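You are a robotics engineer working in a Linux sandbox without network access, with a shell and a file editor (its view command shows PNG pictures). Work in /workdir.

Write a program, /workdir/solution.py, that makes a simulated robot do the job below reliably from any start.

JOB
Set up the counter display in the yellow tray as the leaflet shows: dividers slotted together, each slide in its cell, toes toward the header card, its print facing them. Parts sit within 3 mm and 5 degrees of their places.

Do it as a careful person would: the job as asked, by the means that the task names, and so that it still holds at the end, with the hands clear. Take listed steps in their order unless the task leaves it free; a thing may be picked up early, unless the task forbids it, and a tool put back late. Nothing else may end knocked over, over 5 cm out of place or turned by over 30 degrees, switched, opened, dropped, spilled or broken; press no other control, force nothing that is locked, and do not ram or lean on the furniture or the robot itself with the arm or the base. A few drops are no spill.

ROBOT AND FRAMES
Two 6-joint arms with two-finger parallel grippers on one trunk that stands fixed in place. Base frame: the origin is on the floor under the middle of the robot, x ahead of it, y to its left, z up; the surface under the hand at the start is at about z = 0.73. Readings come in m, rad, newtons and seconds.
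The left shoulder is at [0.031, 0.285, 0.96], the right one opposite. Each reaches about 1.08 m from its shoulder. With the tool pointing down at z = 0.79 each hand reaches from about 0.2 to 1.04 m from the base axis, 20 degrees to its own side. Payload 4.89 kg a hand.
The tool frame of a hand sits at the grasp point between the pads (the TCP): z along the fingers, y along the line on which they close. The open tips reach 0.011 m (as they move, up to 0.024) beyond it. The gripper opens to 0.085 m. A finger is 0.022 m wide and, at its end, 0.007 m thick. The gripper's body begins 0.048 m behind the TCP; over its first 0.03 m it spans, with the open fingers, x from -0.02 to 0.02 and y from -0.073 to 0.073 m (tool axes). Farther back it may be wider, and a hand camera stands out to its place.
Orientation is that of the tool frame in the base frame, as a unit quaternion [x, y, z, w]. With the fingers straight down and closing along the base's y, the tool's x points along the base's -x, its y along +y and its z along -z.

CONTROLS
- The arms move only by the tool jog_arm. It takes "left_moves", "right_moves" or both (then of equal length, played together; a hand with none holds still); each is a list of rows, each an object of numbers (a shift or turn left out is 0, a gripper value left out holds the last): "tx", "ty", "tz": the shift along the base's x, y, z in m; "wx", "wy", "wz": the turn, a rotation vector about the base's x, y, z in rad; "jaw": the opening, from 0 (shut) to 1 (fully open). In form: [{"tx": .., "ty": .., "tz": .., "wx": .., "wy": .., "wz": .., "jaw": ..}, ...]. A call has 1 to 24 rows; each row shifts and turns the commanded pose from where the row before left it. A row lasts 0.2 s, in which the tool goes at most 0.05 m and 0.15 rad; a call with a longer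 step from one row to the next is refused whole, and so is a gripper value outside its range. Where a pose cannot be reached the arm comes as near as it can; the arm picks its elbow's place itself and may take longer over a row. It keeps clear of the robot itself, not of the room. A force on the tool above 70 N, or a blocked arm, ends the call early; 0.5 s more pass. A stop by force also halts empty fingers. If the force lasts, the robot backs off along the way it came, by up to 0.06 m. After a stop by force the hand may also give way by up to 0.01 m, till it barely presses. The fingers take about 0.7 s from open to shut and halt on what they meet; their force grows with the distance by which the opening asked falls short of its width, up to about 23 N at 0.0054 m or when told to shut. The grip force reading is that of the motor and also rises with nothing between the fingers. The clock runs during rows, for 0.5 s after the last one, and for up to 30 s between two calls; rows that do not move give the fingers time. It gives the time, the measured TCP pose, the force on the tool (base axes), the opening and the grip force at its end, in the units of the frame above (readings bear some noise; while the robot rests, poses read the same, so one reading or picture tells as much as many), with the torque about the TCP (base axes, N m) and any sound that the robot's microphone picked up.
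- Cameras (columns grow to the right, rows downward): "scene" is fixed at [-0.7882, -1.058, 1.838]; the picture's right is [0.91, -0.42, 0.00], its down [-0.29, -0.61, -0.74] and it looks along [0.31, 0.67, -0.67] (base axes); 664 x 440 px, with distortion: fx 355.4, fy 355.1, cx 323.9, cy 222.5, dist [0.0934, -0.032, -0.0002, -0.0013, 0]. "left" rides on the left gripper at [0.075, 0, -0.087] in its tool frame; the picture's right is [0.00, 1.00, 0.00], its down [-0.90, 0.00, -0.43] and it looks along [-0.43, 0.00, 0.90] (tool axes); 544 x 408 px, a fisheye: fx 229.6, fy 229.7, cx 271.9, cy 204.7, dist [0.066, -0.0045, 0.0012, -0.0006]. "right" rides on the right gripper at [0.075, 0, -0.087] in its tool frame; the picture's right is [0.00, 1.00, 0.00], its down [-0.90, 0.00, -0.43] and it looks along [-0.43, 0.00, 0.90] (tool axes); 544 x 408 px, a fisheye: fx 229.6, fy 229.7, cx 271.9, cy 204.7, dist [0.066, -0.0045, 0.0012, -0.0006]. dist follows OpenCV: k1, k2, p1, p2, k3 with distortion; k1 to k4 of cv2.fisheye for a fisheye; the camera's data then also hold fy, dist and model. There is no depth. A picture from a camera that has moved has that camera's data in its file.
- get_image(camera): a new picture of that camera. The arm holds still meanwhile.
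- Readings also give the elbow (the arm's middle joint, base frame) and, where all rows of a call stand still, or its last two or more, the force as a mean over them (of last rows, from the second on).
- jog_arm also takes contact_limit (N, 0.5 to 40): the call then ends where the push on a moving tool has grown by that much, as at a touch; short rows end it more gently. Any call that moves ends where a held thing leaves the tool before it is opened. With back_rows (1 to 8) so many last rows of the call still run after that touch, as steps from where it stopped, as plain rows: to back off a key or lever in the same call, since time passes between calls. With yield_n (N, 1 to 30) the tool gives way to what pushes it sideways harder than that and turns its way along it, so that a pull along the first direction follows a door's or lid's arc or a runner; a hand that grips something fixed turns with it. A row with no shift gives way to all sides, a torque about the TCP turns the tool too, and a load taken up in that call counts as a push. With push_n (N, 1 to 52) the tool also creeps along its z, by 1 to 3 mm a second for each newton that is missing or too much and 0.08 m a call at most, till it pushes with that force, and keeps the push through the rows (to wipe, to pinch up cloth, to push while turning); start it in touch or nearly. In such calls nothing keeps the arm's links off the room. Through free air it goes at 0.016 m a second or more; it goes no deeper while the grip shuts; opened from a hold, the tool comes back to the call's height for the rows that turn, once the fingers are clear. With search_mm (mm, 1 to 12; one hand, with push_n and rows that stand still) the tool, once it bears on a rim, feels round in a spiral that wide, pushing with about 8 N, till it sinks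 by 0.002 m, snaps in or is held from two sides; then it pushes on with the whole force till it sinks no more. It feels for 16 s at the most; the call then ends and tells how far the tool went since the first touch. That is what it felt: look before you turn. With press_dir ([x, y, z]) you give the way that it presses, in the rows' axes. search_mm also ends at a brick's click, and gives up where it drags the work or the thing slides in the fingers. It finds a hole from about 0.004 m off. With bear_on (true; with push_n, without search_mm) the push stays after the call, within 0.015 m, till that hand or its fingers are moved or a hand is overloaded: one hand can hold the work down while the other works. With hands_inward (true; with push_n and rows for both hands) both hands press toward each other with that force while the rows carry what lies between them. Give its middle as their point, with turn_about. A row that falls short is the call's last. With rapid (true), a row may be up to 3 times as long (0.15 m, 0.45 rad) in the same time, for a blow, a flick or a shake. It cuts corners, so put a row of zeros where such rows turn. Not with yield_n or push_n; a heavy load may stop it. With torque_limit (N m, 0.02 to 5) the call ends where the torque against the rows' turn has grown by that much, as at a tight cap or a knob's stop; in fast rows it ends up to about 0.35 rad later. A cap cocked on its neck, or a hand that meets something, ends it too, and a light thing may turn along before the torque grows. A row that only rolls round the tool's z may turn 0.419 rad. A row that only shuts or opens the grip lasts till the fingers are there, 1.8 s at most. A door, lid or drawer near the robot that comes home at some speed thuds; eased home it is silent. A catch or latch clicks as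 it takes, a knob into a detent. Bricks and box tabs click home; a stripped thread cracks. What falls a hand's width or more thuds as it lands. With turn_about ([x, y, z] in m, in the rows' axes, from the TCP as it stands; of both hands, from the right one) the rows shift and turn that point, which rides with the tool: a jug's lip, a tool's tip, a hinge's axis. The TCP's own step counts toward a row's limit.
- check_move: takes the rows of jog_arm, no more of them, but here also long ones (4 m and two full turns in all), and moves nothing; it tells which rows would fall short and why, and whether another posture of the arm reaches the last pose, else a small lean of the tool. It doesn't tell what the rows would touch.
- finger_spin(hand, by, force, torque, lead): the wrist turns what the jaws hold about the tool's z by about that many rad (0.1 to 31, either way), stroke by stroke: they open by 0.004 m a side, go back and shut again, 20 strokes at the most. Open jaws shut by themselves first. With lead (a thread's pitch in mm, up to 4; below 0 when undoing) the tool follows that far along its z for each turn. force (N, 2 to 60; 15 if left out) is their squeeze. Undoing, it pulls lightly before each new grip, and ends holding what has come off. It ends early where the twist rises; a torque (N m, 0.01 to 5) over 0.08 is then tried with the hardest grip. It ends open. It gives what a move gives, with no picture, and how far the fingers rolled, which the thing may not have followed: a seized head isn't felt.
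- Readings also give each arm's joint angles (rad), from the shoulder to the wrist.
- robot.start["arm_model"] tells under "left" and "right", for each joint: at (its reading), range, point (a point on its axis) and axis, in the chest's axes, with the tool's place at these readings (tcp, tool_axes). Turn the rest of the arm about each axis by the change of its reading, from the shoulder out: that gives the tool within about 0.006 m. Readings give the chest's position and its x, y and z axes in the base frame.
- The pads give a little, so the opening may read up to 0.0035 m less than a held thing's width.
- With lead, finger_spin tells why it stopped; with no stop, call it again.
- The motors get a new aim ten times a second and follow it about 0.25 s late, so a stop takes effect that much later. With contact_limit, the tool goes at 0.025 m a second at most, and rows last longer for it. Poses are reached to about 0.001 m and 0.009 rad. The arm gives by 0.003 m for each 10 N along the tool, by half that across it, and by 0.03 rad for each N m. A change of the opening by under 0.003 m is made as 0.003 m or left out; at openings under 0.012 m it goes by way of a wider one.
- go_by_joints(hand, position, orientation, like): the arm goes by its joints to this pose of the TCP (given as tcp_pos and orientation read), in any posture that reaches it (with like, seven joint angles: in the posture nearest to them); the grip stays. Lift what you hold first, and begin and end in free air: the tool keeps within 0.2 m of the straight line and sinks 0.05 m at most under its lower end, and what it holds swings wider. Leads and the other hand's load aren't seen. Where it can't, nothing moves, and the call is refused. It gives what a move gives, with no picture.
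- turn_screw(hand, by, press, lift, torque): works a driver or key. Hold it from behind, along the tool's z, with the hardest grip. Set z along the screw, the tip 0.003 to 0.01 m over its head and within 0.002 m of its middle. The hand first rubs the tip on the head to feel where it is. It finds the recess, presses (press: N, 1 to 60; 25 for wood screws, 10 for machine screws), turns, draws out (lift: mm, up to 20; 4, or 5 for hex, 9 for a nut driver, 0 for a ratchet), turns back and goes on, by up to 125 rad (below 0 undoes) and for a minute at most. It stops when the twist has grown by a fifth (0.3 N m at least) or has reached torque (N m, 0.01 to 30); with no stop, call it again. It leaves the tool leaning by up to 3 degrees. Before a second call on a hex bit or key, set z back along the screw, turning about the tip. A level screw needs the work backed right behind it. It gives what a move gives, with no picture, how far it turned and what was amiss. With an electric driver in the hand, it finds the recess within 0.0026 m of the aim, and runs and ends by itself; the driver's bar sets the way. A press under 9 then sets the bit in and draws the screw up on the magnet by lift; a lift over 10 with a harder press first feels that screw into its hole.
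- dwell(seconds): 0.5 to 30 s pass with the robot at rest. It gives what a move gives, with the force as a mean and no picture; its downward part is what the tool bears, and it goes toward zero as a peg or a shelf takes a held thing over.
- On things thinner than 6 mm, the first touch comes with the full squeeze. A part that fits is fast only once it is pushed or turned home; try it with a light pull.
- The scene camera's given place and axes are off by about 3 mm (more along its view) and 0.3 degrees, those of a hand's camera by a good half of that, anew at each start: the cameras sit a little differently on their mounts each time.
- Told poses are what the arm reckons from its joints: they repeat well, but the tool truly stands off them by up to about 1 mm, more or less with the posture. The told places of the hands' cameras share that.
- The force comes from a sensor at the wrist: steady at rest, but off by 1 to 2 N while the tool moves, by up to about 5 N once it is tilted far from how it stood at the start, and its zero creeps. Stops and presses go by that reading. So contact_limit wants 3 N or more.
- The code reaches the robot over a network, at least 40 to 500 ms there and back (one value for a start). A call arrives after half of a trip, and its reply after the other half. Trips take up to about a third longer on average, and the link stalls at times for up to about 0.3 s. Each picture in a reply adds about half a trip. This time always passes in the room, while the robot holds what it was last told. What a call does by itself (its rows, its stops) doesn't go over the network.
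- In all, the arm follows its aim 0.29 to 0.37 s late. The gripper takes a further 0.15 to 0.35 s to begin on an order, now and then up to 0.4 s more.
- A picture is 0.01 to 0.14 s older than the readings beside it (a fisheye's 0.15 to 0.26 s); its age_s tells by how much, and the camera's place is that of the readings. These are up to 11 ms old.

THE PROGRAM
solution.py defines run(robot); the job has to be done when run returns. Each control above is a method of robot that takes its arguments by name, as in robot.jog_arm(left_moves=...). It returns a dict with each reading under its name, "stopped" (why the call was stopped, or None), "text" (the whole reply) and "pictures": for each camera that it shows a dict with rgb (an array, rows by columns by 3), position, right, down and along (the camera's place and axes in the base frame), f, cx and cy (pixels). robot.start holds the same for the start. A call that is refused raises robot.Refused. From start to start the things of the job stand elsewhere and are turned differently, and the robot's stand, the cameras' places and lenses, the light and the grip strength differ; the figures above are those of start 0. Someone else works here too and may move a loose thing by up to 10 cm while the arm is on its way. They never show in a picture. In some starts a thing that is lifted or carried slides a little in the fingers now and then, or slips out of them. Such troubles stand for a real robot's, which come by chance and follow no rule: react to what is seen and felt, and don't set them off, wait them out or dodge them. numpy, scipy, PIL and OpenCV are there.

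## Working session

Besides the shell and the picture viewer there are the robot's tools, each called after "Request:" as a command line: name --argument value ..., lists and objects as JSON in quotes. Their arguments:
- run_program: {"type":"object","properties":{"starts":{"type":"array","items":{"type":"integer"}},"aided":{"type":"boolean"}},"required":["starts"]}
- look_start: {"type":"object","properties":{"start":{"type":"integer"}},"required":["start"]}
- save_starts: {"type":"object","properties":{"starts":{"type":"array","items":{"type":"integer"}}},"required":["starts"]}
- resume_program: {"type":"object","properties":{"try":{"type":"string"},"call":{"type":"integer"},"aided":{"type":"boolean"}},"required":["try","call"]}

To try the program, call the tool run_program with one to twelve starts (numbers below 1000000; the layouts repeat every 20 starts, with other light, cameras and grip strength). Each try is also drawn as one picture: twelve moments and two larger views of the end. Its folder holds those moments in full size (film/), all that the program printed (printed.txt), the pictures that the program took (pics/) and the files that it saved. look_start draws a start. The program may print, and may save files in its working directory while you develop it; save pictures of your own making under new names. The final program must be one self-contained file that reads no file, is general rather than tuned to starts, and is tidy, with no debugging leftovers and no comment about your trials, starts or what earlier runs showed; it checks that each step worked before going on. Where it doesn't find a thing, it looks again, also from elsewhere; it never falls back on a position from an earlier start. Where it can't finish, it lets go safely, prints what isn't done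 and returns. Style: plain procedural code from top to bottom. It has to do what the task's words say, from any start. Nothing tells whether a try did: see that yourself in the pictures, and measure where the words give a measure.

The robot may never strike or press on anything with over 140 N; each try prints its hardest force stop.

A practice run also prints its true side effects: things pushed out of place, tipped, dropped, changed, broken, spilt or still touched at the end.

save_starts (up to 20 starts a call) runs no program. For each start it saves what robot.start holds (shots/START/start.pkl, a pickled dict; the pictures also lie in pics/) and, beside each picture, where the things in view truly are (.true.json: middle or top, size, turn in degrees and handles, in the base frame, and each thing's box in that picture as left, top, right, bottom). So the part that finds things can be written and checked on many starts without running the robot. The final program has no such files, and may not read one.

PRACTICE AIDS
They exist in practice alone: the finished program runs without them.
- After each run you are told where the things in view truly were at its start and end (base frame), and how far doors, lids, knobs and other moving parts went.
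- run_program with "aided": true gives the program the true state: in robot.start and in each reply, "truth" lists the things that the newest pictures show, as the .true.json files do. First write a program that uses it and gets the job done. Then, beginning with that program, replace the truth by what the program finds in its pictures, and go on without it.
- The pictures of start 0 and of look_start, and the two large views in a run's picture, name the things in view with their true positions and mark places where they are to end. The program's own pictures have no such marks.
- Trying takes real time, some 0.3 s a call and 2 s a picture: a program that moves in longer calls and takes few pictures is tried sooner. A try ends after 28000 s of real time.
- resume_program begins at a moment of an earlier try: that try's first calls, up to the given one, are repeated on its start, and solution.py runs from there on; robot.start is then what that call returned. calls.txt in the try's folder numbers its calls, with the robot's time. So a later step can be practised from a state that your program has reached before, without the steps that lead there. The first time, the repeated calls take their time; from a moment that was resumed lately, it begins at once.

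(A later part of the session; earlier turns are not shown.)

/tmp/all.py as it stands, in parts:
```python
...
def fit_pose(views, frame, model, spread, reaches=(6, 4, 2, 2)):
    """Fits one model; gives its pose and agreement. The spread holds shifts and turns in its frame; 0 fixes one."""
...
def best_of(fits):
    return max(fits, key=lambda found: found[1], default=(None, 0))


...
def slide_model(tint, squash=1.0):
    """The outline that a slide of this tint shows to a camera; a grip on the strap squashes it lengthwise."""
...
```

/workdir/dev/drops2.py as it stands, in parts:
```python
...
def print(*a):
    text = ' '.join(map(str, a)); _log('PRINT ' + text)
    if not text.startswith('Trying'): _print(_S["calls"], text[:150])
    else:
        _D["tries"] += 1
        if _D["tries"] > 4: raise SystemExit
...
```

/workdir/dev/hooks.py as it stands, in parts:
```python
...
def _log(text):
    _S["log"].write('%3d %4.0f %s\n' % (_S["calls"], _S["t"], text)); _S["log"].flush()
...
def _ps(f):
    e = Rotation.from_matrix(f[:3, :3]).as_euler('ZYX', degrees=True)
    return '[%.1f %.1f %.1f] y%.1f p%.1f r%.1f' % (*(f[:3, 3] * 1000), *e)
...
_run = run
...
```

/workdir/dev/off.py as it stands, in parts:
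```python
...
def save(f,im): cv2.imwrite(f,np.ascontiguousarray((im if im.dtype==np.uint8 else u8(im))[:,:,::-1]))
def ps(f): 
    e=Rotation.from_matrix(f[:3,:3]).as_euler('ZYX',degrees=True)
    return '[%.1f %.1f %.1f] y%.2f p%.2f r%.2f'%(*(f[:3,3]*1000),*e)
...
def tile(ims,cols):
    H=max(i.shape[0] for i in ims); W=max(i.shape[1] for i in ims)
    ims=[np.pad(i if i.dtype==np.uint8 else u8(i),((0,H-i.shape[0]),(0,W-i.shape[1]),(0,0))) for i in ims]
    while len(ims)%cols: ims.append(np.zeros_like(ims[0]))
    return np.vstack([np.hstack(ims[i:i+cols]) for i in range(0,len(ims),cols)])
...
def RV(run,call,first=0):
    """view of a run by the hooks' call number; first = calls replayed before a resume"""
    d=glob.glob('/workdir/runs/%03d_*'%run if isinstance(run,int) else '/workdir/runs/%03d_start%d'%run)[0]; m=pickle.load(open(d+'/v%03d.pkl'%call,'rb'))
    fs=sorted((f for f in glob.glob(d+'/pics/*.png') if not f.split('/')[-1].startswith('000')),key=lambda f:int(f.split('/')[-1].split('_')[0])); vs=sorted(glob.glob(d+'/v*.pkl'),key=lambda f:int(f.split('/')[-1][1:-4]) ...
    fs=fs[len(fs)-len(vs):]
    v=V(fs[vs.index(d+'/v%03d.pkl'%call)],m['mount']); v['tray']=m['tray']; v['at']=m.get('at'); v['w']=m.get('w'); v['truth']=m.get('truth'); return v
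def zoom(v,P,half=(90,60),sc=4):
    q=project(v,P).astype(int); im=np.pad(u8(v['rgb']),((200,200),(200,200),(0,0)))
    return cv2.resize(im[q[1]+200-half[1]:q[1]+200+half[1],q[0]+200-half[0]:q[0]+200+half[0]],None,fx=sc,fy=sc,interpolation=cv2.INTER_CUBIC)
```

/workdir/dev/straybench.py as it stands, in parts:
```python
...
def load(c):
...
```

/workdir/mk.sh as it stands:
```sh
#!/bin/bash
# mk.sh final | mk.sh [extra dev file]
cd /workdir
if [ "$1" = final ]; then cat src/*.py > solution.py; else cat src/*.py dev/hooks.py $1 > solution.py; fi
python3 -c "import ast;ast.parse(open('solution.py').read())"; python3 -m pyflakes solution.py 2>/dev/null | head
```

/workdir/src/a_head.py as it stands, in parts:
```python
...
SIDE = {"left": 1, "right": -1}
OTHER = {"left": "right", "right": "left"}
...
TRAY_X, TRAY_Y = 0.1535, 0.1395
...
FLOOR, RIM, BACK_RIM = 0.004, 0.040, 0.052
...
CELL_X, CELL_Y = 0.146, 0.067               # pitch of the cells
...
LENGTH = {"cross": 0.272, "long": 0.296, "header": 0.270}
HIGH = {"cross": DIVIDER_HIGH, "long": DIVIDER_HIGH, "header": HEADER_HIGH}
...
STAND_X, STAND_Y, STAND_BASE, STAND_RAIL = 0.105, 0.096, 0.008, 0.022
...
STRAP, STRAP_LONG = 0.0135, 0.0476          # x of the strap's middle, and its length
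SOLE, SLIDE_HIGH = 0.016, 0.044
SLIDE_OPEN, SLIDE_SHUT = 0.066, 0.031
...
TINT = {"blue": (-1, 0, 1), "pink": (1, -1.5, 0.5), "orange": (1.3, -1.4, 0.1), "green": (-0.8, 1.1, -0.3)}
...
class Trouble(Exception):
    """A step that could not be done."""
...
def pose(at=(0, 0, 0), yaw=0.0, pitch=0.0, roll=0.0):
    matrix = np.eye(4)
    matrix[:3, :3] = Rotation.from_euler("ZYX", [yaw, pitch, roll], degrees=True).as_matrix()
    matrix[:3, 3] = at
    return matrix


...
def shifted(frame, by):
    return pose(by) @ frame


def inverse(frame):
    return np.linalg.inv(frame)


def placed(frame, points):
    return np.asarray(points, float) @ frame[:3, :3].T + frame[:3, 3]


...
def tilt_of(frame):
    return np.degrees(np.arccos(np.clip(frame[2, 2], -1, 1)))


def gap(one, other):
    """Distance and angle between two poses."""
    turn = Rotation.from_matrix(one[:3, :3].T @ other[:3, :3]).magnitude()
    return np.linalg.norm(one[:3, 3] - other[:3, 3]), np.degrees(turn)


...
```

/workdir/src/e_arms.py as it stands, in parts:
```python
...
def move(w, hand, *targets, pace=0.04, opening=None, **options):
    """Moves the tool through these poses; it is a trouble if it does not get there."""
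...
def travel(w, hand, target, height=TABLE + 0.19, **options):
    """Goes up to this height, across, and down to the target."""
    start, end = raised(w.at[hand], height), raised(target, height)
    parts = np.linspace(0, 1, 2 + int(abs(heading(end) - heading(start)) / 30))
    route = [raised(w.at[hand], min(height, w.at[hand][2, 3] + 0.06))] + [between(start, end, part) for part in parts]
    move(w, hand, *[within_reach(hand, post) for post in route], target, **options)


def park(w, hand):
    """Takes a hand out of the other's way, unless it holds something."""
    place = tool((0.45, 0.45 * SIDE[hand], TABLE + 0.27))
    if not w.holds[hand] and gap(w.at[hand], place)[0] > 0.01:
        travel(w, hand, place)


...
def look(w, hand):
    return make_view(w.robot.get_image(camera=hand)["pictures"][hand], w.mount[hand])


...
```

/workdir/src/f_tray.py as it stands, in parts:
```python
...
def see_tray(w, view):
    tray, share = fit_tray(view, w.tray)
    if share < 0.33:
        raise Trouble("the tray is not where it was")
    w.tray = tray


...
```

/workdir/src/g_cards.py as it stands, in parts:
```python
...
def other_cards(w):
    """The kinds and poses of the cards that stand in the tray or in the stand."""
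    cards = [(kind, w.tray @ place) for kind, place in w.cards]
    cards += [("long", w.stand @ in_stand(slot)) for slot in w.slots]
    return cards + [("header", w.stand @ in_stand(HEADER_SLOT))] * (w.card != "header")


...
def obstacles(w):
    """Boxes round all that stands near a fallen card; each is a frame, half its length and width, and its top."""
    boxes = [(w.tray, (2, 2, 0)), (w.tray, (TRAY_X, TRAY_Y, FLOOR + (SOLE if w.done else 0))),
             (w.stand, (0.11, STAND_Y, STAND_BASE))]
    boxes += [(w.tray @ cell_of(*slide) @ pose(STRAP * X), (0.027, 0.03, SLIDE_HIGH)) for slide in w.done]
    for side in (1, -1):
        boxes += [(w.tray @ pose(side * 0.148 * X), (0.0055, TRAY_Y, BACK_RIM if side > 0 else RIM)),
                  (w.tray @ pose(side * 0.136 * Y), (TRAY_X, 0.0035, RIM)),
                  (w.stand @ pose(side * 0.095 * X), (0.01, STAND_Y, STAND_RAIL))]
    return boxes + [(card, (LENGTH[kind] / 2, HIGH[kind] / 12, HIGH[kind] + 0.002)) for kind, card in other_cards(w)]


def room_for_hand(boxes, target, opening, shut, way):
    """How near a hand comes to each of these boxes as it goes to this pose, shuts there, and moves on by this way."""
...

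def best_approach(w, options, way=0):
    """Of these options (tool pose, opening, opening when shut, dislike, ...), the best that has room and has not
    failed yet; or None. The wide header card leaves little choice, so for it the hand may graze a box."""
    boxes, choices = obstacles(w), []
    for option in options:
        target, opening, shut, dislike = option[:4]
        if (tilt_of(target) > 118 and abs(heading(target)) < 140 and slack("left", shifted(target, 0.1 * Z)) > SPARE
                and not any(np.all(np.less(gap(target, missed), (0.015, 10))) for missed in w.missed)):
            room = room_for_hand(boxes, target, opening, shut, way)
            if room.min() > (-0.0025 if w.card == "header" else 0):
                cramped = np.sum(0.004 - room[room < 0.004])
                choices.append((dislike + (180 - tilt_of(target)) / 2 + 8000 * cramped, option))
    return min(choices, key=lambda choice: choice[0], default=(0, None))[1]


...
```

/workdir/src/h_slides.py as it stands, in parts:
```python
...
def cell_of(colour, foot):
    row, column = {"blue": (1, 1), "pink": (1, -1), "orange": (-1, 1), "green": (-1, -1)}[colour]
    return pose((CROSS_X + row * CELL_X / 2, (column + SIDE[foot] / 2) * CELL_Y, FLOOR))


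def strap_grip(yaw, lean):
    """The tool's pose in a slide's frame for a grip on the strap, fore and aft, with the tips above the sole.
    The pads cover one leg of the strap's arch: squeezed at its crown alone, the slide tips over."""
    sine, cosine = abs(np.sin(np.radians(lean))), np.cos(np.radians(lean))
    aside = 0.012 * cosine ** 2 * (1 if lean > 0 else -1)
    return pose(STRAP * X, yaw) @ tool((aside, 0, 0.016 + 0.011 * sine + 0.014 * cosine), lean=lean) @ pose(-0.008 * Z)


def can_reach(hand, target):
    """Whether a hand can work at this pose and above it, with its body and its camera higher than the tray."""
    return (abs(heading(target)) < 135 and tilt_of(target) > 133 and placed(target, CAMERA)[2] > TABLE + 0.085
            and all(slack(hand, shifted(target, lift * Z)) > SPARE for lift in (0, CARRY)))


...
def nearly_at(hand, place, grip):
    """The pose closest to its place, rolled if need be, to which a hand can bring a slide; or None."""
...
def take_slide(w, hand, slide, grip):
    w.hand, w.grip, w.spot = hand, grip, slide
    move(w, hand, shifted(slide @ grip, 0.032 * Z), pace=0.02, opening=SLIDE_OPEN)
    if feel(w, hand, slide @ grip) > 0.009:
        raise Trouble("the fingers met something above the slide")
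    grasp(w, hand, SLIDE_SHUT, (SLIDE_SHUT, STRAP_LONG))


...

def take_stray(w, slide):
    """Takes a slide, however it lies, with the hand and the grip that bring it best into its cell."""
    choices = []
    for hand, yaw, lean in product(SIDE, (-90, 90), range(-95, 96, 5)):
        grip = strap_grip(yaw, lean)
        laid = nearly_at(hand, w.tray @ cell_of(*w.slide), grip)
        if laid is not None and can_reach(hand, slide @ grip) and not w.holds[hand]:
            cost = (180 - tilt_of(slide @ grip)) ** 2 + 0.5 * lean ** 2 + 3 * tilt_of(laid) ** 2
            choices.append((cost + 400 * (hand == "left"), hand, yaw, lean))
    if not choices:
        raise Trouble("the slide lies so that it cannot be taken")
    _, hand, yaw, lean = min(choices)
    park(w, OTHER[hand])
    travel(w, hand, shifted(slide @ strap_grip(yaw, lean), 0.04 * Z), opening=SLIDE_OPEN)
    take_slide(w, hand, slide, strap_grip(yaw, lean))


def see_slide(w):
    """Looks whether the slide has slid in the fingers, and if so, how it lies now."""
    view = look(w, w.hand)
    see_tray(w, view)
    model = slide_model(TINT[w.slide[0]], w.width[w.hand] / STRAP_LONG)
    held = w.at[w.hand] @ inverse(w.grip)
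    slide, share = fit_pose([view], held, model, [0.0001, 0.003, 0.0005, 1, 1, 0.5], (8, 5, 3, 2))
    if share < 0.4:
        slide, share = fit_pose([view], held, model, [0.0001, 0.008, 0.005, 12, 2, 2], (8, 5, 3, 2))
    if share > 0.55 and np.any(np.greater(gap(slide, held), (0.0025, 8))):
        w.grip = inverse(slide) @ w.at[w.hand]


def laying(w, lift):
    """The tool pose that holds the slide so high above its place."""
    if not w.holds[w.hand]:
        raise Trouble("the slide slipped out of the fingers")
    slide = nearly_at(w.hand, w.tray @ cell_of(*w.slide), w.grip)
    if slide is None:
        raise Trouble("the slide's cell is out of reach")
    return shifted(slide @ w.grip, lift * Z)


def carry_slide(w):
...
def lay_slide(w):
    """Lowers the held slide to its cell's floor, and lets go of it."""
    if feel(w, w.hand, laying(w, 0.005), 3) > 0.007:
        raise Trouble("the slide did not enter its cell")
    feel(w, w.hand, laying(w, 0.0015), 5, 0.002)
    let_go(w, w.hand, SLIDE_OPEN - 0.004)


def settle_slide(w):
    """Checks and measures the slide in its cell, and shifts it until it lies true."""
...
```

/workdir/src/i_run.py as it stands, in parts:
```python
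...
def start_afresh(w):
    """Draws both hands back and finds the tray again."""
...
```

```bash
cd /workdir; grep -n "" runs/042_start630/log.txt | awk -F: '$1>0' | sed -n '1,2000p' | awk '{ if ($2+0>=0) print }' | grep -nE "^[0-9]+: ?(29[0-9]|3[0-6][0-9]) " | cut -d: -f3- | cut -c1-190 | head -150
```

```text
290  660 travel<look_down_on: r [835.0 -303.0 808.8] h-95.4 F[-0.5, 1.3, 0.9] w85.3 g0.1 
291  660 look_down_on<read_slide: LOOK right 
291  660 best_of<fit_either_way: fit [837.8 -272.3 730.0] y-4.5 p0.0 r0.0 sh0.95 intray [142.1 -415.3 0.0] y-6.9 p0.0 r0.0
291  660 best_of<fit_either_way: fit [838.1 -272.1 730.0] y177.3 p0.0 r0.0 sh0.28 intray [142.4 -415.0 0.0] y174.9 p0.0 r0.0
291  660 read_foot<read_slide: WORD L0.35 R0.73
292  662 take_slide<take_from_table: r [852.0 -267.5 802.9] h-94.6 F[-0.1, 1.1, 0.6] w66.4 g0.1 
293  664 feel<take_slide: r [852.2 -266.8 770.9] h-94.5 F[-0.5, 1.1, 1.0] w66.4 g0.0 
294  667 grasp<take_slide: r [851.8 -267.0 771.5] h-94.4 F[0.0, 1.5, 4.4] w34.4 g15.0 
295  669 travel<carry_slide: r [777.5 -167.3 835.4] h-92.6 F[0.4, 1.3, 0.7] w30.9 g0.0 STOP stopped in row 8 (right hand): the held thing left the tool; the commanded pose is now the measure
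295  669 MOVE FAILED right [777.5 -167.3 835.4] h-92.6 wanted [621.3 40.4 836.6] h-87.7 slack 0.253 time: 669.2 left_tcp_pos: [0.4497, 0.4499, 0.9997] left_orientation: [0.002, 1.0, 0.002, 0
295  669 PRINT Trying again: the right hand did not get to its place (stopped in row 8 (right hand): the held thing left the tool; the commanded pose is now the measured one).
296  674 travel<park: r [449.3 -450.2 1000.1] h0.0 F[-0.2, 1.5, 0.5] w30.9 g0.0 
297  679 travel<find_tray: l [675.2 50.1 1042.8] h-0.2 F[-1.2, 0.2, -0.3] w84.8 g0.1 
298  679 find_tray<start_afresh: LOOK left 
298  679 find_tray<start_afresh: tray [678.5 137.0 730.0] y2.4 p0.0 r0.0 sh1.00
299  683 travel<park: l [449.8 449.9 999.6] h0.1 F[-0.4, 0.0, 0.1] w84.8 g0.1 
300  689 travel<find_stray: r [791.5 -197.3 907.1] h-99.9 F[-0.6, 1.1, 0.0] w85.3 g0.0 
301  689 find_stray<set_slide: LOOK right 
302  694 travel<find_stray: r [778.9 -208.7 907.2] h-0.0 F[-0.5, 1.6, 0.0] w85.3 g0.0 
303  694 find_stray<set_slide: LOOK right 
304  699 travel<find_stray: r [791.8 -219.9 907.7] h99.9 F[-0.6, 1.0, 0.7] w85.3 g0.1 
305  699 find_stray<set_slide: LOOK right 
305  699 find_stray<set_slide: STRAY [643.3 -191.0 729.4] y3.1 p1.3 r-2.2
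307  712 travel<find_slide: r [775.2 -449.5 937.0] h-87.6 F[-0.2, 1.9, 0.5] w85.3 g0.0 
308  712 find_slide<take_from_table: LOOK right 
308  712 find_slide<take_from_table: green [803.9 -228.5 730.0] y-2.9 p0.0 r0.0 | [643.7 -189.7 730.0] y2.8 p0.0 r0.0
309  715 travel<look_down_on: r [802.0 -259.7 810.2] h-92.9 F[-0.9, 1.1, 0.9] w85.3 g0.0 
310  715 look_down_on<read_slide: LOOK right 
310  715 best_of<fit_either_way: fit [803.6 -228.6 730.0] y-2.2 p0.0 r0.0 sh0.92 intray [109.7 -370.5 0.0] y-4.6 p0.0 r0.0
310  715 best_of<fit_either_way: fit [804.0 -228.2 730.0] y179.6 p0.0 r0.0 sh0.28 intray [110.2 -370.2 0.0] y177.2 p0.0 r0.0
310  715 read_foot<read_slide: WORD L0.36 R0.71
311  717 take_slide<take_from_table: r [817.2 -222.6 802.3] h-92.2 F[-0.7, 0.8, 0.5] w66.4 g0.1 
312  720 feel<take_slide: r [817.1 -222.9 770.0] h-92.2 F[0.0, 1.0, 0.8] w66.4 g0.0 
313  723 grasp<take_slide: r [817.3 -223.0 770.5] h-92.3 F[0.3, 1.4, 3.6] w34.4 g15.4 
314  727 travel<carry_slide: r [621.2 41.1 835.9] h-87.3 F[-0.2, 0.9, 0.0] w34.0 g12.2 
315  727 see_slide<carry_slide: LOOK right 
315  727 see_tray<see_slide: tray [677.6 136.3 730.0] y2.2 p0.0 r0.0 sh1.00
315  727 see_slide<carry_slide: fit [608.0 37.8 795.3] y2.6 p-0.3 r-0.3 sh0.00 intray [-73.3 -95.7 65.3] y0.4 p-0.3 r-0.3
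315  727 see_slide<carry_slide: fit [607.8 42.8 789.5] y2.0 p-0.4 r-9.5 sh0.06 intray [-73.3 -90.8 59.5] y-0.2 p-0.4 r-9.5
316  729 carry_slide<set_slide: r [620.3 39.9 817.1] h-87.8 F[0.0, 1.5, 1.0] w34.0 g12.2 
317  730 feel<lay_slide: r [620.2 39.9 808.3] h-87.9 F[-1.3, -0.1, 2.4] w30.9 g1.6 STOP stopped in row 5 (right hand): the held thing left the tool; the commanded pose is now the measured on
317  730 PRINT Trying again: the slide did not enter its cell.
318  736 travel<park: r [450.5 -449.8 999.3] h0.1 F[-0.2, 1.5, 0.1] w30.4 g0.1 
319  740 travel<find_tray: l [674.7 50.5 1043.2] h0.1 F[-0.6, 0.1, 0.1] w84.8 g0.0 
320  740 find_tray<start_afresh: LOOK left 
320  740 find_tray<start_afresh: tray [678.6 137.1 730.0] y2.4 p0.0 r0.0 sh1.00
321  744 travel<park: l [450.3 450.2 999.9] h0.1 F[-0.8, -0.1, 0.1] w84.8 g0.0 
322  750 travel<find_stray: r [608.9 43.9 906.2] h-100.3 F[-0.7, 1.3, 0.6] w85.3 g0.0 
323  750 find_stray<set_slide: LOOK right 
324  755 travel<find_stray: r [596.7 32.9 907.7] h0.3 F[-0.1, 1.4, -0.3] w85.3 g0.0 
325  755 find_stray<set_slide: LOOK right 
326  760 travel<find_stray: r [609.3 21.9 907.5] h99.9 F[-0.6, 1.6, 0.6] w85.3 g0.1 
327  760 find_stray<set_slide: LOOK right 
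327  760 find_stray<set_slide: STRAY [611.1 51.5 752.0] y3.9 p-4.0 r49.0
328  766 travel<take_stray: r [624.6 19.4 816.4] h93.8 F[-0.6, 1.2, 0.3] w66.4 g0.1 
329  767 take_slide<take_stray: r [625.3 19.5 808.9] h93.8 F[-0.5, 1.3, 0.4] w66.4 g0.1 
330  770 feel<take_slide: r [625.6 19.5 776.7] h93.8 F[-0.1, 1.5, 1.0] w66.4 g0.2 
331  773 grasp<take_slide: r [625.6 19.4 777.2] h93.8 F[-0.1, 1.3, 1.0] w34.0 g12.4 
332  774 travel<carry_slide: r [625.1 22.5 835.2] h93.8 F[-0.4, 0.9, 0.2] w30.0 g0.0 STOP stopped in row 6 (right hand): the held thing left the tool; the commanded pose is now the measured 
332  774 MOVE FAILED right [625.1 22.5 835.2] h93.8 wanted [621.5 30.7 836.3] h92.4 slack 0.101 time: 774.5 left_tcp_pos: [0.4505, 0.4499, 0.9999] left_orientation: [-0.001, 1.0, 0.0, -0.002
332  774 PRINT Trying again: the right hand did not get to its place (stopped in row 6 (right hand): the held thing left the tool; the commanded pose is now the measured one).
333  780 travel<park: r [450.2 -449.1 1000.1] h0.3 F[-0.6, 1.4, 0.0] w30.0 g0.1 
334  784 travel<find_tray: l [675.0 50.2 1043.3] h0.1 F[-1.3, 0.4, 0.2] w84.8 g0.0 
335  784 find_tray<start_afresh: LOOK left 
335  784 find_tray<start_afresh: tray [679.9 137.8 730.0] y2.6 p0.0 r0.0 sh1.00
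336  788 travel<park: l [449.9 449.6 1000.2] h0.0 F[-0.8, 0.3, 0.7] w84.8 g0.0 
337  794 travel<find_stray: r [613.6 55.2 907.4] h-99.8 F[-0.8, 1.1, 0.4] w85.3 g0.1 
338  794 find_stray<set_slide: LOOK right 
339  799 travel<find_stray: r [601.2 43.5 907.8] h-0.2 F[-0.5, 1.3, -0.4] w85.3 g0.1 
340  799 find_stray<set_slide: LOOK right 
341  804 travel<find_stray: r [613.9 33.9 906.4] h100.2 F[-1.0, 1.5, 0.4] w85.3 g0.1 
342  804 find_stray<set_slide: LOOK right 
342  804 find_stray<set_slide: STRAY [612.4 42.2 751.9] y20.6 p-4.0 r47.5
343  810 travel<take_stray: r [634.3 15.1 816.7] h110.6 F[-0.4, 1.7, 0.8] w65.9 g0.1 
344  811 take_slide<take_stray: r [635.7 15.5 808.7] h110.6 F[-0.6, 1.3, 1.1] w65.9 g0.1 
345  813 feel<take_slide: r [635.9 15.4 792.2] h110.6 F[-0.6, 1.2, 1.7] w66.4 g0.2 STOP stopped in row 7 (right hand): the force on the tool changed by as much as was asked; the commanded po
345  813 PRINT Trying again: the fingers met something above the slide.
346  819 travel<park: r [449.4 -449.9 999.7] h0.2 F[-0.3, 2.0, -0.2] w65.9 g0.1 
347  823 travel<find_tray: l [674.9 50.0 1043.4] h0.1 F[-0.8, 0.4, -0.2] w84.8 g0.1 
348  823 find_tray<start_afresh: LOOK left 
348  823 find_tray<start_afresh: tray [679.8 137.9 730.0] y2.6 p0.0 r0.0 sh1.00
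349  827 travel<park: l [450.4 449.3 1000.5] h0.1 F[-0.4, -0.2, 0.1] w84.8 g0.1 
350  833 travel<find_stray: r [614.2 52.0 907.0] h-100.3 F[-1.2, 0.6, 0.1] w85.3 g0.0 
351  833 find_stray<set_slide: LOOK right 
352  838 travel<find_stray: r [601.5 42.5 907.6] h0.2 F[-0.4, 1.3, -0.5] w85.3 g0.1 
353  838 find_stray<set_slide: LOOK right 
354  843 travel<find_stray: r [614.4 31.2 907.5] h99.9 F[-0.6, 0.8, 0.4] w85.3 g0.2 
355  843 find_stray<set_slide: LOOK right 
355  843 find_stray<set_slide: STRAY [612.4 42.3 752.0] y20.5 p-4.1 r48.4
356  848 travel<take_stray: r [635.5 15.2 816.2] h110.4 F[-0.2, 1.0, 0.8] w65.9 g0.0 
357  850 take_slide<take_stray: r [635.3 15.3 808.3] h110.5 F[-0.7, 1.2, 0.9] w65.9 g0.1 
358  852 feel<take_slide: r [635.6 15.3 792.7] h110.5 F[-0.1, 0.7, 1.5] w66.4 g0.5 STOP stopped in row 7 (right hand): the force on the tool changed by as much as was asked; the commanded po
358  852 PRINT Trying again: the fingers met something above the slide.
359  857 travel<park: r [449.0 -450.9 999.6] h0.1 F[-0.4, 1.6, -0.5] w65.9 g0.0 
360  861 travel<find_tray: l [674.6 49.7 1042.6] h0.1 F[-0.8, -0.4, -0.4] w84.8 g0.1 
361  861 find_tray<start_afresh: LOOK left 
361  861 find_tray<start_afresh: tray [680.0 137.7 730.0] y2.6 p0.0 r0.0 sh1.00
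362  866 travel<park: l [450.0 450.5 1000.6] h0.1 F[-1.0, -0.3, 0.5] w84.8 g0.0 
363  871 travel<find_stray: r [613.8 53.0 907.3] h-99.9 F[-0.7, 1.0, 0.1] w85.3 g0.1 
364  871 find_stray<set_slide: LOOK right 
365  876 travel<find_stray: r [601.5 41.6 907.1] h-0.3 F[-0.6, 1.3, -0.1] w85.3 g0.0 
366  876 find_stray<set_slide: LOOK right 
367  882 travel<find_stray: r [614.2 32.5 907.5] h99.9 F[-0.5, 0.8, 0.8] w85.3 g0.0 
368  882 find_stray<set_slide: LOOK right 
368  882 find_stray<set_slide: STRAY [612.2 42.3 752.1] y20.6 p-4.3 r48.1
369  887 travel<take_stray: r [634.7 15.0 816.3] h110.8 F[-0.3, 1.1, 0.9] w65.9 g0.1 
```

```bash
cd /workdir; cat > /tmp/t1.py <<'EOF'
exec(open('/workdir/dev/off.py').read())
from types import SimpleNamespace
ims=[RV((42,630),c) for c in (338,340,342)]
save('/tmp/a.png',tile([zoom(v,np.array([0.612,0.03,0.76]),(110,80),3) for v in ims],2))
v=ims[-1]; w=SimpleNamespace(**v['w'])
def obst(w):
    boxes = [(w.tray, (2, 2, 0)), (w.tray, (TRAY_X, TRAY_Y, FLOOR)), (w.stand, (0.11, STAND_Y, STAND_BASE))]
    for cell in [w.tray @ cell_of(*slide) for slide in w.done]:
        boxes += [(cell, (0.067, 0.03, SOLE)), (cell @ pose(STRAP * X), (0.027, 0.03, SLIDE_HIGH))]
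    for side in (1, -1):
        boxes += [(w.tray @ pose(side * 0.148 * X), (0.0055, TRAY_Y, BACK_RIM if side > 0 else RIM)),
                  (w.tray @ pose(side * 0.136 * Y), (TRAY_X, 0.0035, RIM)),
                  (w.stand @ pose(side * 0.095 * X), (0.01, STAND_Y, STAND_RAIL))]
    return boxes + [(card, (LENGTH[kind] / 2, HIGH[kind] / 12, HIGH[kind] + 0.002)) for kind, card in other_cards(w)]
for slide in (pose((0.6111,0.0515,0.752),3.9,-4,49),pose((0.6124,0.0422,0.7519),20.6,-4,47.5)):
  print(ps(inverse(w.tray)@slide))
  for hand,yaw,lean in product(['right'],(-90,90),range(-95,96,5)):
    grip=strap_grip(yaw,lean); laid=nearly_at(hand,w.tray@cell_of(*w.slide),grip)
    if laid is not None and can_reach(hand,slide@grip):
        cost=(180 - tilt_of(slide @ grip)) ** 2 + 0.5 * lean ** 2 + 3 * tilt_of(laid) ** 2
        r=room_for_hand(obst(w),slide@grip,SLIDE_OPEN,SLIDE_SHUT,0.03*Z)
        print(hand,yaw,lean,'tilt %.0f laid %.0f cost %.0f room %.1f box %d'%(180-tilt_of(slide@grip),tilt_of(laid),cost,r.min()*1000,r.argmin()), ps(inverse(w.tray)@slide@grip)[:24])
EOF
python3 /tmp/t1.py
```

```text
[-72.7 -83.1 22.0] y1.31 p-4.00 r49.00
right -90 5 tilt 44 laid 0 cost 1961 room -3.1 box 19 [-59.5 -119.5 39.9] y95.
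right -90 10 tilt 39 laid 0 cost 1584 room -1.9 box 19 [-59.6 -119.4 41.1] y94.
right -90 15 tilt 34 laid 0 cost 1283 room -0.2 box 19 [-59.7 -119.1 42.3] y94.
right -90 20 tilt 29 laid 0 cost 1056 room 0.4 box 19 [-59.8 -118.5 43.5] y93.
right -90 25 tilt 24 laid 0 cost 904 room 2.2 box 19 [-59.9 -117.7 44.6] y93.
right -90 30 tilt 19 laid 5 cost 901 room 3.2 box 19 [-60.0 -116.7 45.7] y92.
right -90 35 tilt 15 laid 10 cost 1124 room 4.8 box 19 [-60.1 -115.5 46.7] y92.
right -90 40 tilt 10 laid 15 cost 1572 room 6.2 box 19 [-60.2 -114.2 47.6] y91.
right -90 45 tilt 6 laid 15 cost 1719 room 7.6 box 19 [-60.3 -112.7 48.4] y91.
right -90 50 tilt 4 laid 20 cost 2467 room 7.8 box 21 [-60.4 -111.2 49.1] y91.
right -90 55 tilt 7 laid 25 cost 3439 room 7.9 box 21 [-60.4 -109.5 49.5] y90.
right -90 60 tilt 12 laid 30 cost 4637 room 8.0 box 21 [-60.5 -107.8 49.8] y90.
right -90 65 tilt 16 laid 35 cost 6059 room 8.1 box 21 [-60.5 -106.1 49.9] y90.
right 90 -80 tilt 31 laid 35 cost 7850 room 8.0 box 21 [-60.6 -101.0 48.7] y-91
right 90 -75 tilt 26 laid 30 cost 6203 room 8.1 box 21 [-60.6 -102.7 49.3] y-90
right 90 -70 tilt 21 laid 25 cost 4781 room 8.2 box 21 [-60.6 -104.4 49.7] y-90
right 90 -65 tilt 16 laid 20 cost 3584 room 8.1 box 21 [-60.5 -106.1 49.9] y-89
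right 90 -60 tilt 12 laid 15 cost 2612 room 8.0 box 21 [-60.5 -107.8 49.8] y-89
right 90 -55 tilt 7 laid 10 cost 1864 room 7.9 box 21 [-60.4 -109.5 49.5] y-89
right 90 -50 tilt 4 laid 5 cost 1342 room 7.8 box 21 [-60.4 -111.2 49.1] y-88
right 90 -45 tilt 6 laid 0 cost 1044 room 7.6 box 19 [-60.3 -112.7 48.4] y-88
right 90 -40 tilt 10 laid 0 cost 897 room 6.2 box 19 [-60.2 -114.2 47.6] y-88
right 90 -35 tilt 15 laid 0 cost 824 room 4.8 box 19 [-60.1 -115.5 46.7] y-87
right 90 -30 tilt 19 laid 0 cost 826 room 3.2 box 19 [-60.0 -116.7 45.7] y-87
right 90 -25 tilt 24 laid 0 cost 904 room 2.2 box 19 [-59.9 -117.7 44.6] y-86
[-71.8 -92.5 21.9] y18.01 p-4.00 r47.50
right -90 5 tilt 43 laid 0 cost 1832 room -2.9 box 19 [-49.0 -123.1 40.8] y111
right -90 10 tilt 38 laid 0 cost 1470 room -3.3 box 19 [-49.1 -123.0 42.0] y111
right -90 15 tilt 33 laid 0 cost 1183 room -3.5 box 19 [-49.3 -122.7 43.2] y110
right -90 20 tilt 28 laid 0 cost 971 room -3.4 box 19 [-49.5 -122.2 44.3] y110
right -90 25 tilt 23 laid 0 cost 834 room -2.9 box 19 [-49.9 -121.4 45.4] y109
right -90 30 tilt 18 laid 5 cost 847 room -3.4 box 19 [-50.3 -120.4 46.5] y109
right -90 35 tilt 13 laid 10 cost 1084 room -3.3 box 19 [-50.7 -119.3 47.5] y108
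right -90 40 tilt 8 laid 15 cost 1547 room -3.4 box 19 [-51.2 -118.1 48.4] y108
right -90 45 tilt 5 laid 15 cost 1710 room -3.5 box 19 [-51.7 -116.7 49.1] y108
right -90 50 tilt 5 laid 20 cost 2472 room -3.4 box 19 [-52.2 -115.2 49.7] y107
right -90 55 tilt 8 laid 25 cost 3460 room -3.5 box 19 [-52.8 -113.6 50.1] y107
right -90 60 tilt 13 laid 30 cost 4672 room -3.3 box 19 [-53.3 -112.0 50.3] y107
right -90 65 tilt 18 laid 35 cost 6109 room -3.4 box 19 [-53.8 -110.3 50.4] y106
right 90 -80 tilt 33 laid 35 cost 7945 room -3.4 box 19 [-55.3 -105.5 49.0] y-74
right 90 -75 tilt 28 laid 30 cost 6284 room -3.4 box 19 [-54.8 -107.1 49.7] y-74
right 90 -70 tilt 23 laid 25 cost 4846 room -3.4 box 19 [-54.3 -108.7 50.2] y-73
right 90 -65 tilt 18 laid 20 cost 3634 room -3.4 box 19 [-53.8 -110.3 50.4] y-73
right 90 -60 tilt 13 laid 15 cost 2647 room -3.3 box 19 [-53.3 -112.0 50.3] y-72
right 90 -55 tilt 8 laid 10 cost 1885 room -3.5 box 19 [-52.8 -113.6 50.1] y-72
right 90 -50 tilt 5 laid 5 cost 1347 room -3.4 box 19 [-52.2 -115.2 49.7] y-72
right 90 -45 tilt 5 laid 0 cost 1035 room -3.5 box 19 [-51.7 -116.7 49.1] y-71
right 90 -40 tilt 8 laid 0 cost 872 room -3.4 box 19 [-51.2 -118.1 48.4] y-71
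right 90 -35 tilt 13 laid 0 cost 784 room -3.3 box 19 [-50.7 -119.3 47.5] y-71
right 90 -30 tilt 18 laid 0 cost 772 room -3.4 box 19 [-50.3 -120.4 46.5] y-70
right 90 -25 tilt 23 laid 0 cost 834 room -2.9 box 19 [-49.9 -121.4 45.4] y-70
right 90 -20 tilt 28 laid 0 cost 971 room -3.4 box 19 [-49.5 -122.2 44.3] y-69
```

View /tmp/a.png

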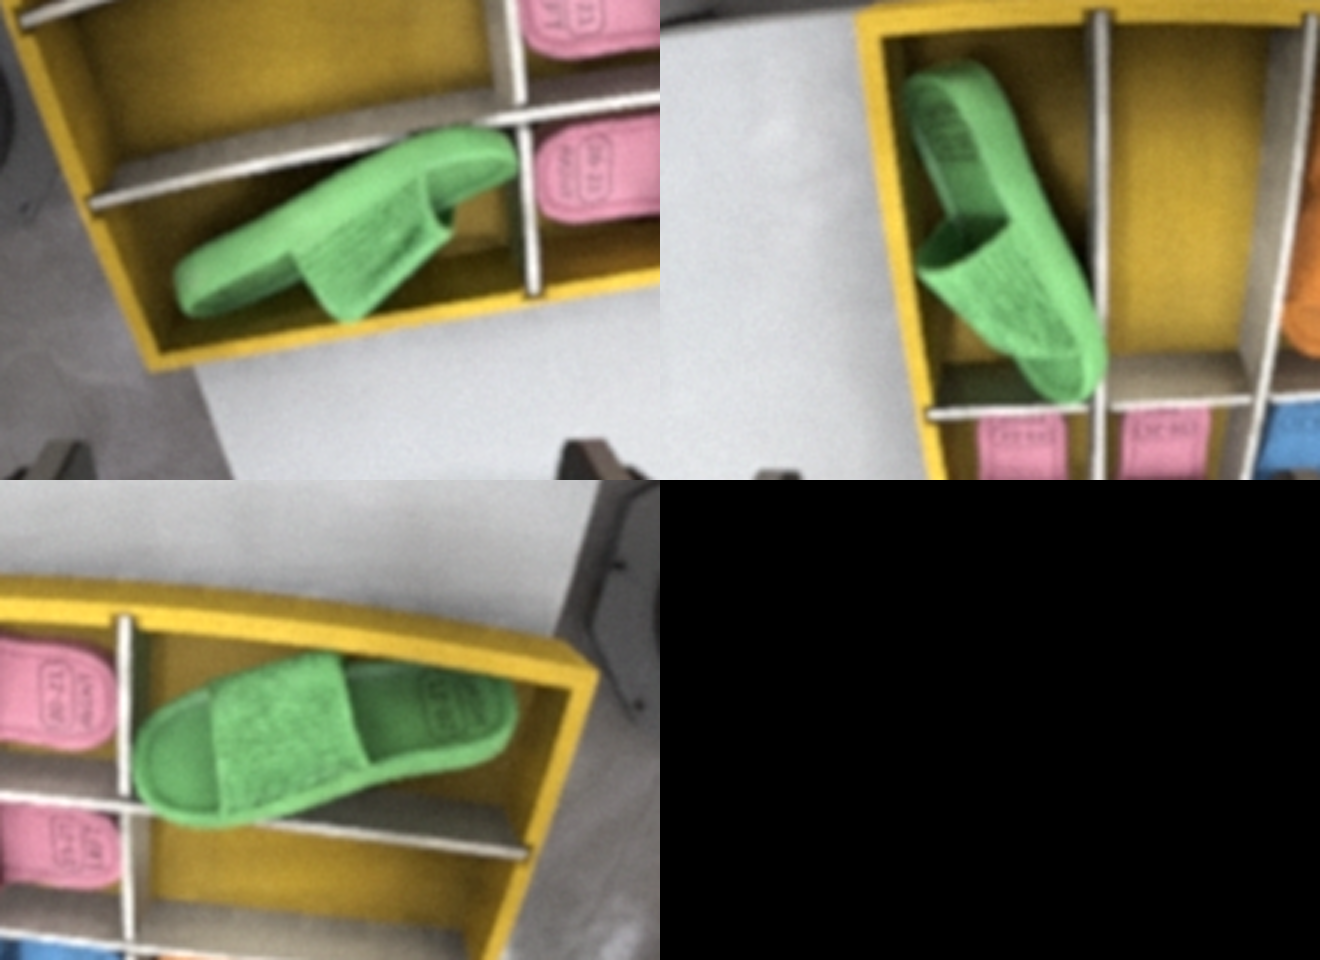

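```bash
cd /workdir; python3 - <<'EOF'
import re
p='src/h_slides.py'; s=open(p).read()
a=s.index('def take_stray'); b=s.index('def laying')
new='''def take_stray(w, slide):
    """Takes a slide, however it lies, with the hand and the grip that bring it best into its cell.
    Where a wall is in the way, the fingers come askew, and turn the slide as they shut."""
    boxes, choices = obstacles(w), []
    for hand, yaw, lean in product(SIDE, (-90, 90), range(-95, 96, 5)):
        grip = strap_grip(yaw, lean)
        laid = nearly_at(hand, w.tray @ cell_of(*w.slide), grip)
        for askew in (-18, -9, 0, 9, 18):
            target = slide @ grip @ pose(yaw=askew)
            if laid is not None and can_reach(hand, target) and not w.holds[hand]:
                cramped = max(0, 0.002 - room_for_hand(boxes, target, SLIDE_OPEN, SLIDE_SHUT, 0.03 * Z).min())
                cost = (180 - tilt_of(target)) ** 2 + 0.5 * lean ** 2 + 3 * tilt_of(laid) ** 2 + 2 * askew ** 2
                cost += 400 * (hand == "left") + 300000 * cramped + 1500 * has_failed(w, target)
                choices.append((cost, hand, target, grip))
    if not choices:
        raise Trouble("the slide lies so that it cannot be taken")
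    _, hand, target, grip = min(choices, key=lambda choice: choice[0])
    w.missed.append(target)
    park(w, OTHER[hand])
    travel(w, hand, shifted(target, 0.04 * Z), opening=SLIDE_OPEN)
    take_slide(w, hand, target @ inverse(grip), grip)
    w.missed = []


def see_slide(w):
    """Looks whether the slide has slid or rolled in the fingers, and if so, how it lies now."""
    view = look(w, w.hand)
    see_tray(w, view)
    model = slide_model(TINT[w.slide[0]], w.width[w.hand] / STRAP_LONG)
    held, pads = w.at[w.hand] @ inverse(w.grip), pose(placed(w.grip, 0.008 * Z))
    slide, share = fit_pose([view], held, model, [0.0001, 0.003, 0.0005, 1, 1, 0.5], (8, 5, 3, 2))
    for rolls, enough in (((0,), 0.4), ((-40, -20, 20, 40), 0.3)):
        if share < enough:
            slide, share = best_of(fit_pose([view], held @ pads @ pose(roll=roll) @ inverse(pads), model,
                                            [0.0001, 0.008, 0.005, 12, 2, 2], (8, 5, 3, 2)) for roll in rolls)
    if share > 0.55 and np.any(np.greater(gap(slide, held), (0.0025, 8))):
        w.grip = inverse(slide) @ w.at[w.hand]


'''
s=s[:a]+new+s[b:]; open(p,'w').write(s)
p='src/g_cards.py'; s=open(p).read()
s=s.replace('''    """Boxes round all that stands near a fallen card; each is a frame, half its length and width, and its top."""
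    boxes = [(w.tray, (2, 2, 0)), (w.tray, (TRAY_X, TRAY_Y, FLOOR + (SOLE if w.done else 0))),
             (w.stand, (0.11, STAND_Y, STAND_BASE))]
    boxes += [(w.tray @ cell_of(*slide) @ pose(STRAP * X), (0.027, 0.03, SLIDE_HIGH)) for slide in w.done]
''','''    """Boxes round all that stands near a fallen thing; each is a frame, half its length and width, and its top."""
    boxes = [(w.tray, (2, 2, 0)), (w.tray, (TRAY_X, TRAY_Y, FLOOR)), (w.stand, (0.11, STAND_Y, STAND_BASE))]
    for cell in (w.tray @ cell_of(*slide) for slide in w.done):
        boxes += [(cell, (CELL_X / 2, CELL_Y / 2, SOLE)), (cell @ pose(STRAP * X), (0.027, 0.03, SLIDE_HIGH))]
''')
s=s.replace('''def best_approach(w, options, way=0):''','''def has_failed(w, target):
    return any(np.all(np.less(gap(target, missed), (0.015, 10))) for missed in w.missed)


def best_approach(w, options, way=0):''')
s=s.replace('''                and not any(np.all(np.less(gap(target, missed), (0.015, 10))) for missed in w.missed)):''','''                and not has_failed(w, target)):''')
open(p,'w').write(s)
EOF
ls dev; ls runs/042_start630/w*.pkl; sed -n 1,60p dev/drops2.py; grep -n "===" runs/042_start630/log.txt; sed -n '330,345p' runs/042_start630/calls.txt | cut -c1-150
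```

```text
after.sh
base.py
bench040.py
cam.py
cardbench.py
cases040.pkl
colstat.py
drops.py
drops2.py
dropsum.py
e1.py
e2.py
e3.py
e4.py
e5.py
e6.py
e7.py
fallbench.py
findbench.py
gripbench.py
griptest.py
hooks.py
judge.py
laystat.py
lc.sh
lg.sh
mont.py
off.py
reach.py
sheet.py
shove.py
straybench.py
traymoves.py
unseat.py
verdict.py
runs/042_start630/w000.pkl
runs/042_start630/w011.pkl
runs/042_start630/w020.pkl
runs/042_start630/w030.pkl
runs/042_start630/w055.pkl
runs/042_start630/w084.pkl
runs/042_start630/w111.pkl
runs/042_start630/w139.pkl
runs/042_start630/w190.pkl
runs/042_start630/w249.pkl
runs/042_start630/w287.pkl

# repeated deliberate card drops on the way from the stand to the tray, to exercise the recovery
_D = {"rng": None, "left": 0, "from": None, "tries": 0}
TRIES = 60
def print(*a):
    text = ' '.join(map(str, a)); _log('PRINT ' + text)
    if not text.startswith('Trying'): _print(_S["calls"], text[:150])
    else:
        _D["tries"] += 1
        if _D["tries"] > 4: raise SystemExit
_insert = insert_card
def insert_card(w, place):
    if _S["calls"] > globals().get("_CALLS", 850): raise SystemExit
    if not _D["left"]:
        _log('RECOVERED tries %d' % _D["tries"]); _D["tries"] = 0
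        return _insert(w, place)
    if _D["from"] is None:
        _D["from"] = w.spot
    else:
        _log('RECOVERED tries %d' % _D["tries"])
        start = min((_D["from"], _D["from"] @ pose(yaw=180)), key=lambda way: abs(wrapped(heading(way @ w.grip) + 20)))
        move(w, "left", within_reach("left", shifted(w.at["left"], (start - w.spot)[:3, 3] * (1, 1, 0))), within_reach("left", held(w, start)), pace=0.03)
    _D["left"] -= 1; _D["tries"] = 0
    way = (w.tray - w.spot)[:3, 3] * (1, 1, 0); rng = _D["rng"]
    far = rng.uniform(0.0, np.linalg.norm(way)) if rng.random() < 0.5 else max(0, np.linalg.norm(way) - rng.uniform(0.12, 0.22))
    unit = way / np.linalg.norm(way)
    lead = max(0, far - 0.075); n = int(lead / 0.03)
    steps = [unit * (lead - 0.03 * n)] + [unit * 0.03] * n + [unit * (far - lead + 0.045) / 4] * 4 + [unit * 0] * 3
    rows = [dict(zip(("tx", "ty", "tz"), map(float, s))) for s in steps]
    rows[n + 1]["jaw"] = (w.width["left"] + 0.012) / JAW_SPAN
    note(w, w.robot.jog_arm(left_moves=rows)); _log('DROP %s at %.0f from the tray' % (w.card, 1000 * (np.linalg.norm(way) - far)))
    note(w, w.robot.jog_arm(left_moves=[{"tz": 0.0}] * 2))
    raise Trouble("dropped on purpose")
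_persist2 = persist
def persist(w, step, *a):
    nested = any(n == "check_slides_meanwhile" for n in _who(1))
    if nested: return _persist(w, step, *a)
    _D["tries"] = 0
    if step.__name__ in globals().get("_SKIP", ()): _S["step"] += 1; return
    if step.__name__ == "set_card":
        _D["rng"] = np.random.default_rng(int(abs(w.robot.start["left_tcp_pos"][0]) * 1e4) + _S["step"] + 1000 * globals().get("_SEED", {}).get(a[0], 0))
        _D.update({"left": globals().get("_N", {"cross": 1, "long": 1, "header": 3})[a[0]], "from": None})
    return _persist2(w, step, *a)
_run2 = run
def run(robot):
    try: _run2(robot)
    except SystemExit: _print("GAVE UP")
1:  0    0 === 0 calibrate ('right',)
15: 11   25 === 1 calibrate ('left',)
26: 20   50 === 2 draw_tray_near ()
39: 30   80 === 3 set_card ('cross', array([[ 0.   , -1.   ,  0.   , -0.002],
77: 55  138 === 4 set_card ('long', array([[ 1.   ,  0.   ,  0.   , -0.002],
118: 84  202 === 5 set_card ('long', array([[ 1.   ,  0.   ,  0.   , -0.002],
158:111  260 === 6 set_card ('long', array([[ 1.   ,  0.   ,  0.   , -0.002],
199:139  322 === 7 set_pair ('blue',)
275:190  424 === 8 set_pair ('pink',)
358:249  564 === 9 set_pair ('orange',)
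416:287  651 === 10 set_pair ('green',)
330 770.1 s jog_arm
331 772.8 s jog_arm
332 774.5 s jog_arm
333 779.7 s jog_arm
334 783.8 s jog_arm
335 784.0 s get_image
336 788.3 s jog_arm
337 794.1 s jog_arm
338 794.2 s get_image
339 799.3 s jog_arm
340 799.4 s get_image
341 804.5 s jog_arm
342 804.6 s get_image
343 809.8 s jog_arm
344 811.2 s jog_arm
345 813.3 s jog_arm
```

```bash
cd /workdir; python3 - <<'EOF'
import pickle
for c in (315,335):
    w=pickle.load(open(f'runs/042_start630/v{c}.pkl','rb'))['w']; pickle.dump(w,open(f'/workdir/dev/w630_{c}.pkl','wb')); print(w['slide'],w['holds'],w['missed'])
EOF
cat > dev/r630.py <<'EOF'

def _resume(robot):
    global _RESUME, _patch
    early = robot.start["time"] < 750
    _RESUME = (10, '/workdir/dev/w630_%d.pkl' % (315 if early else 335))
    def _patch(w):
        if early:
            try:
                see_slide(w); _log('GRIP ' + _ps(w.grip))
                move(w, w.hand, laying(w, 0.042), pace=0.01); lay_slide(w); settle_slide(w)
            except Trouble as t:
                print('patch', t); start_afresh(w)
    def _stop(w, *a): raise SystemExit
    globals()['set_card'] = _stop
    try: _run(robot)
    except SystemExit: pass
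EOF
grep -n "_RESUME" -r dev/*.py /tmp/*.py | head; ./mk.sh dev/r630.py
```

```text
('green', 'right') {'left': False, 'right': True} []
('green', 'right') {'left': False, 'right': False} []
dev/hooks.py:74:    if "_RESUME" in globals():
dev/hooks.py:75:        n, f = _RESUME
dev/r630.py:3:    global _RESUME, _patch
dev/r630.py:5:    _RESUME = (10, '/workdir/dev/w630_%d.pkl' % (315 if early else 335))
```

Request:
resume_program --try "042_start630" --call 333

```text
start 630: the program ran to its end; ended at 942 s after 73 calls; force stops 0; side effects: none; picture: runs/043_start630/film.png
truly, at the start (base frame, m): display tray middle [0.727, 0.135, 0.756], turned -89.0 degrees; three-slot divider middle [0.729, 0.417, 0.755], turned -16.0 degrees; one-slot divider middle [0.739, 0.453, 0.755], turned -16.0 degrees; one-slot divider middle [0.718, 0.38, 0.755], turned -16.0 degrees; one-slot divider middle [0.708, 0.344, 0.755], turned -16.0 degrees; header card middle [0.749, 0.487, 0.805], turned -16.0 degrees; blue slide middle [0.832, -0.189, 0.752], turned -94.0 degrees; blue slide middle [0.659, -0.29, 0.752], turned -79.0 degrees; pink slide middle [0.842, -0.404, 0.752], turned 112.0 degrees; pink slide middle [0.649, -0.104, 0.752], turned -101.0 degrees; orange slide middle [0.626, -0.387, 0.752], turned 82.0 degrees; orange slide middle [0.816, -0.096, 0.752], turned -85.0 degrees; green slide middle [0.645, -0.19, 0.752], turned -86.0 degrees; green slide middle [0.839, -0.272, 0.752], turned -95.0 degrees; card stand middle [0.729, 0.417, 0.741], turned -106.0 degrees; yellow sole layer middle [0.655, 0.644, 0.745], turned -90.0 degrees
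truly, at the end (base frame, m): display tray middle [0.681, 0.139, 0.756], turned -87.0 degrees; three-slot divider middle [0.679, 0.139, 0.751], turned -87.0 degrees; one-slot divider middle [0.676, 0.205, 0.751], turned 2.0 degrees; one-slot divider middle [0.679, 0.138, 0.751], turned 3.0 degrees; one-slot divider middle [0.683, 0.072, 0.751], turned 3.0 degrees; header card middle [0.752, 0.495, 0.805], turned -16.0 degrees; blue slide middle [0.747, 0.242, 0.756], turned -88.0 degrees; blue slide middle [0.75, 0.175, 0.756], turned -89.0 degrees; pink slide middle [0.753, 0.107, 0.756], turned -87.0 degrees; pink slide middle [0.756, 0.042, 0.756], turned -89.0 degrees; orange slide middle [0.601, 0.235, 0.756], turned -89.0 degrees; orange slide middle [0.605, 0.17, 0.756], turned -88.0 degrees; green slide middle [0.608, 0.102, 0.756], turned -87.0 degrees; green slide middle [0.61, 0.036, 0.756], turned -88.0 degrees; card stand middle [0.73, 0.422, 0.741], turned -106.0 degrees; yellow sole layer middle [0.655, 0.644, 0.745], turned -90.0 degrees
11 Trying again: the right hand did not get to its place (stopped in row 9 (right hand): the held thing left the tool; the commanded pose is now the measured one).
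73 END real 240 s, sim 942 s, calls 73, looks 18
```

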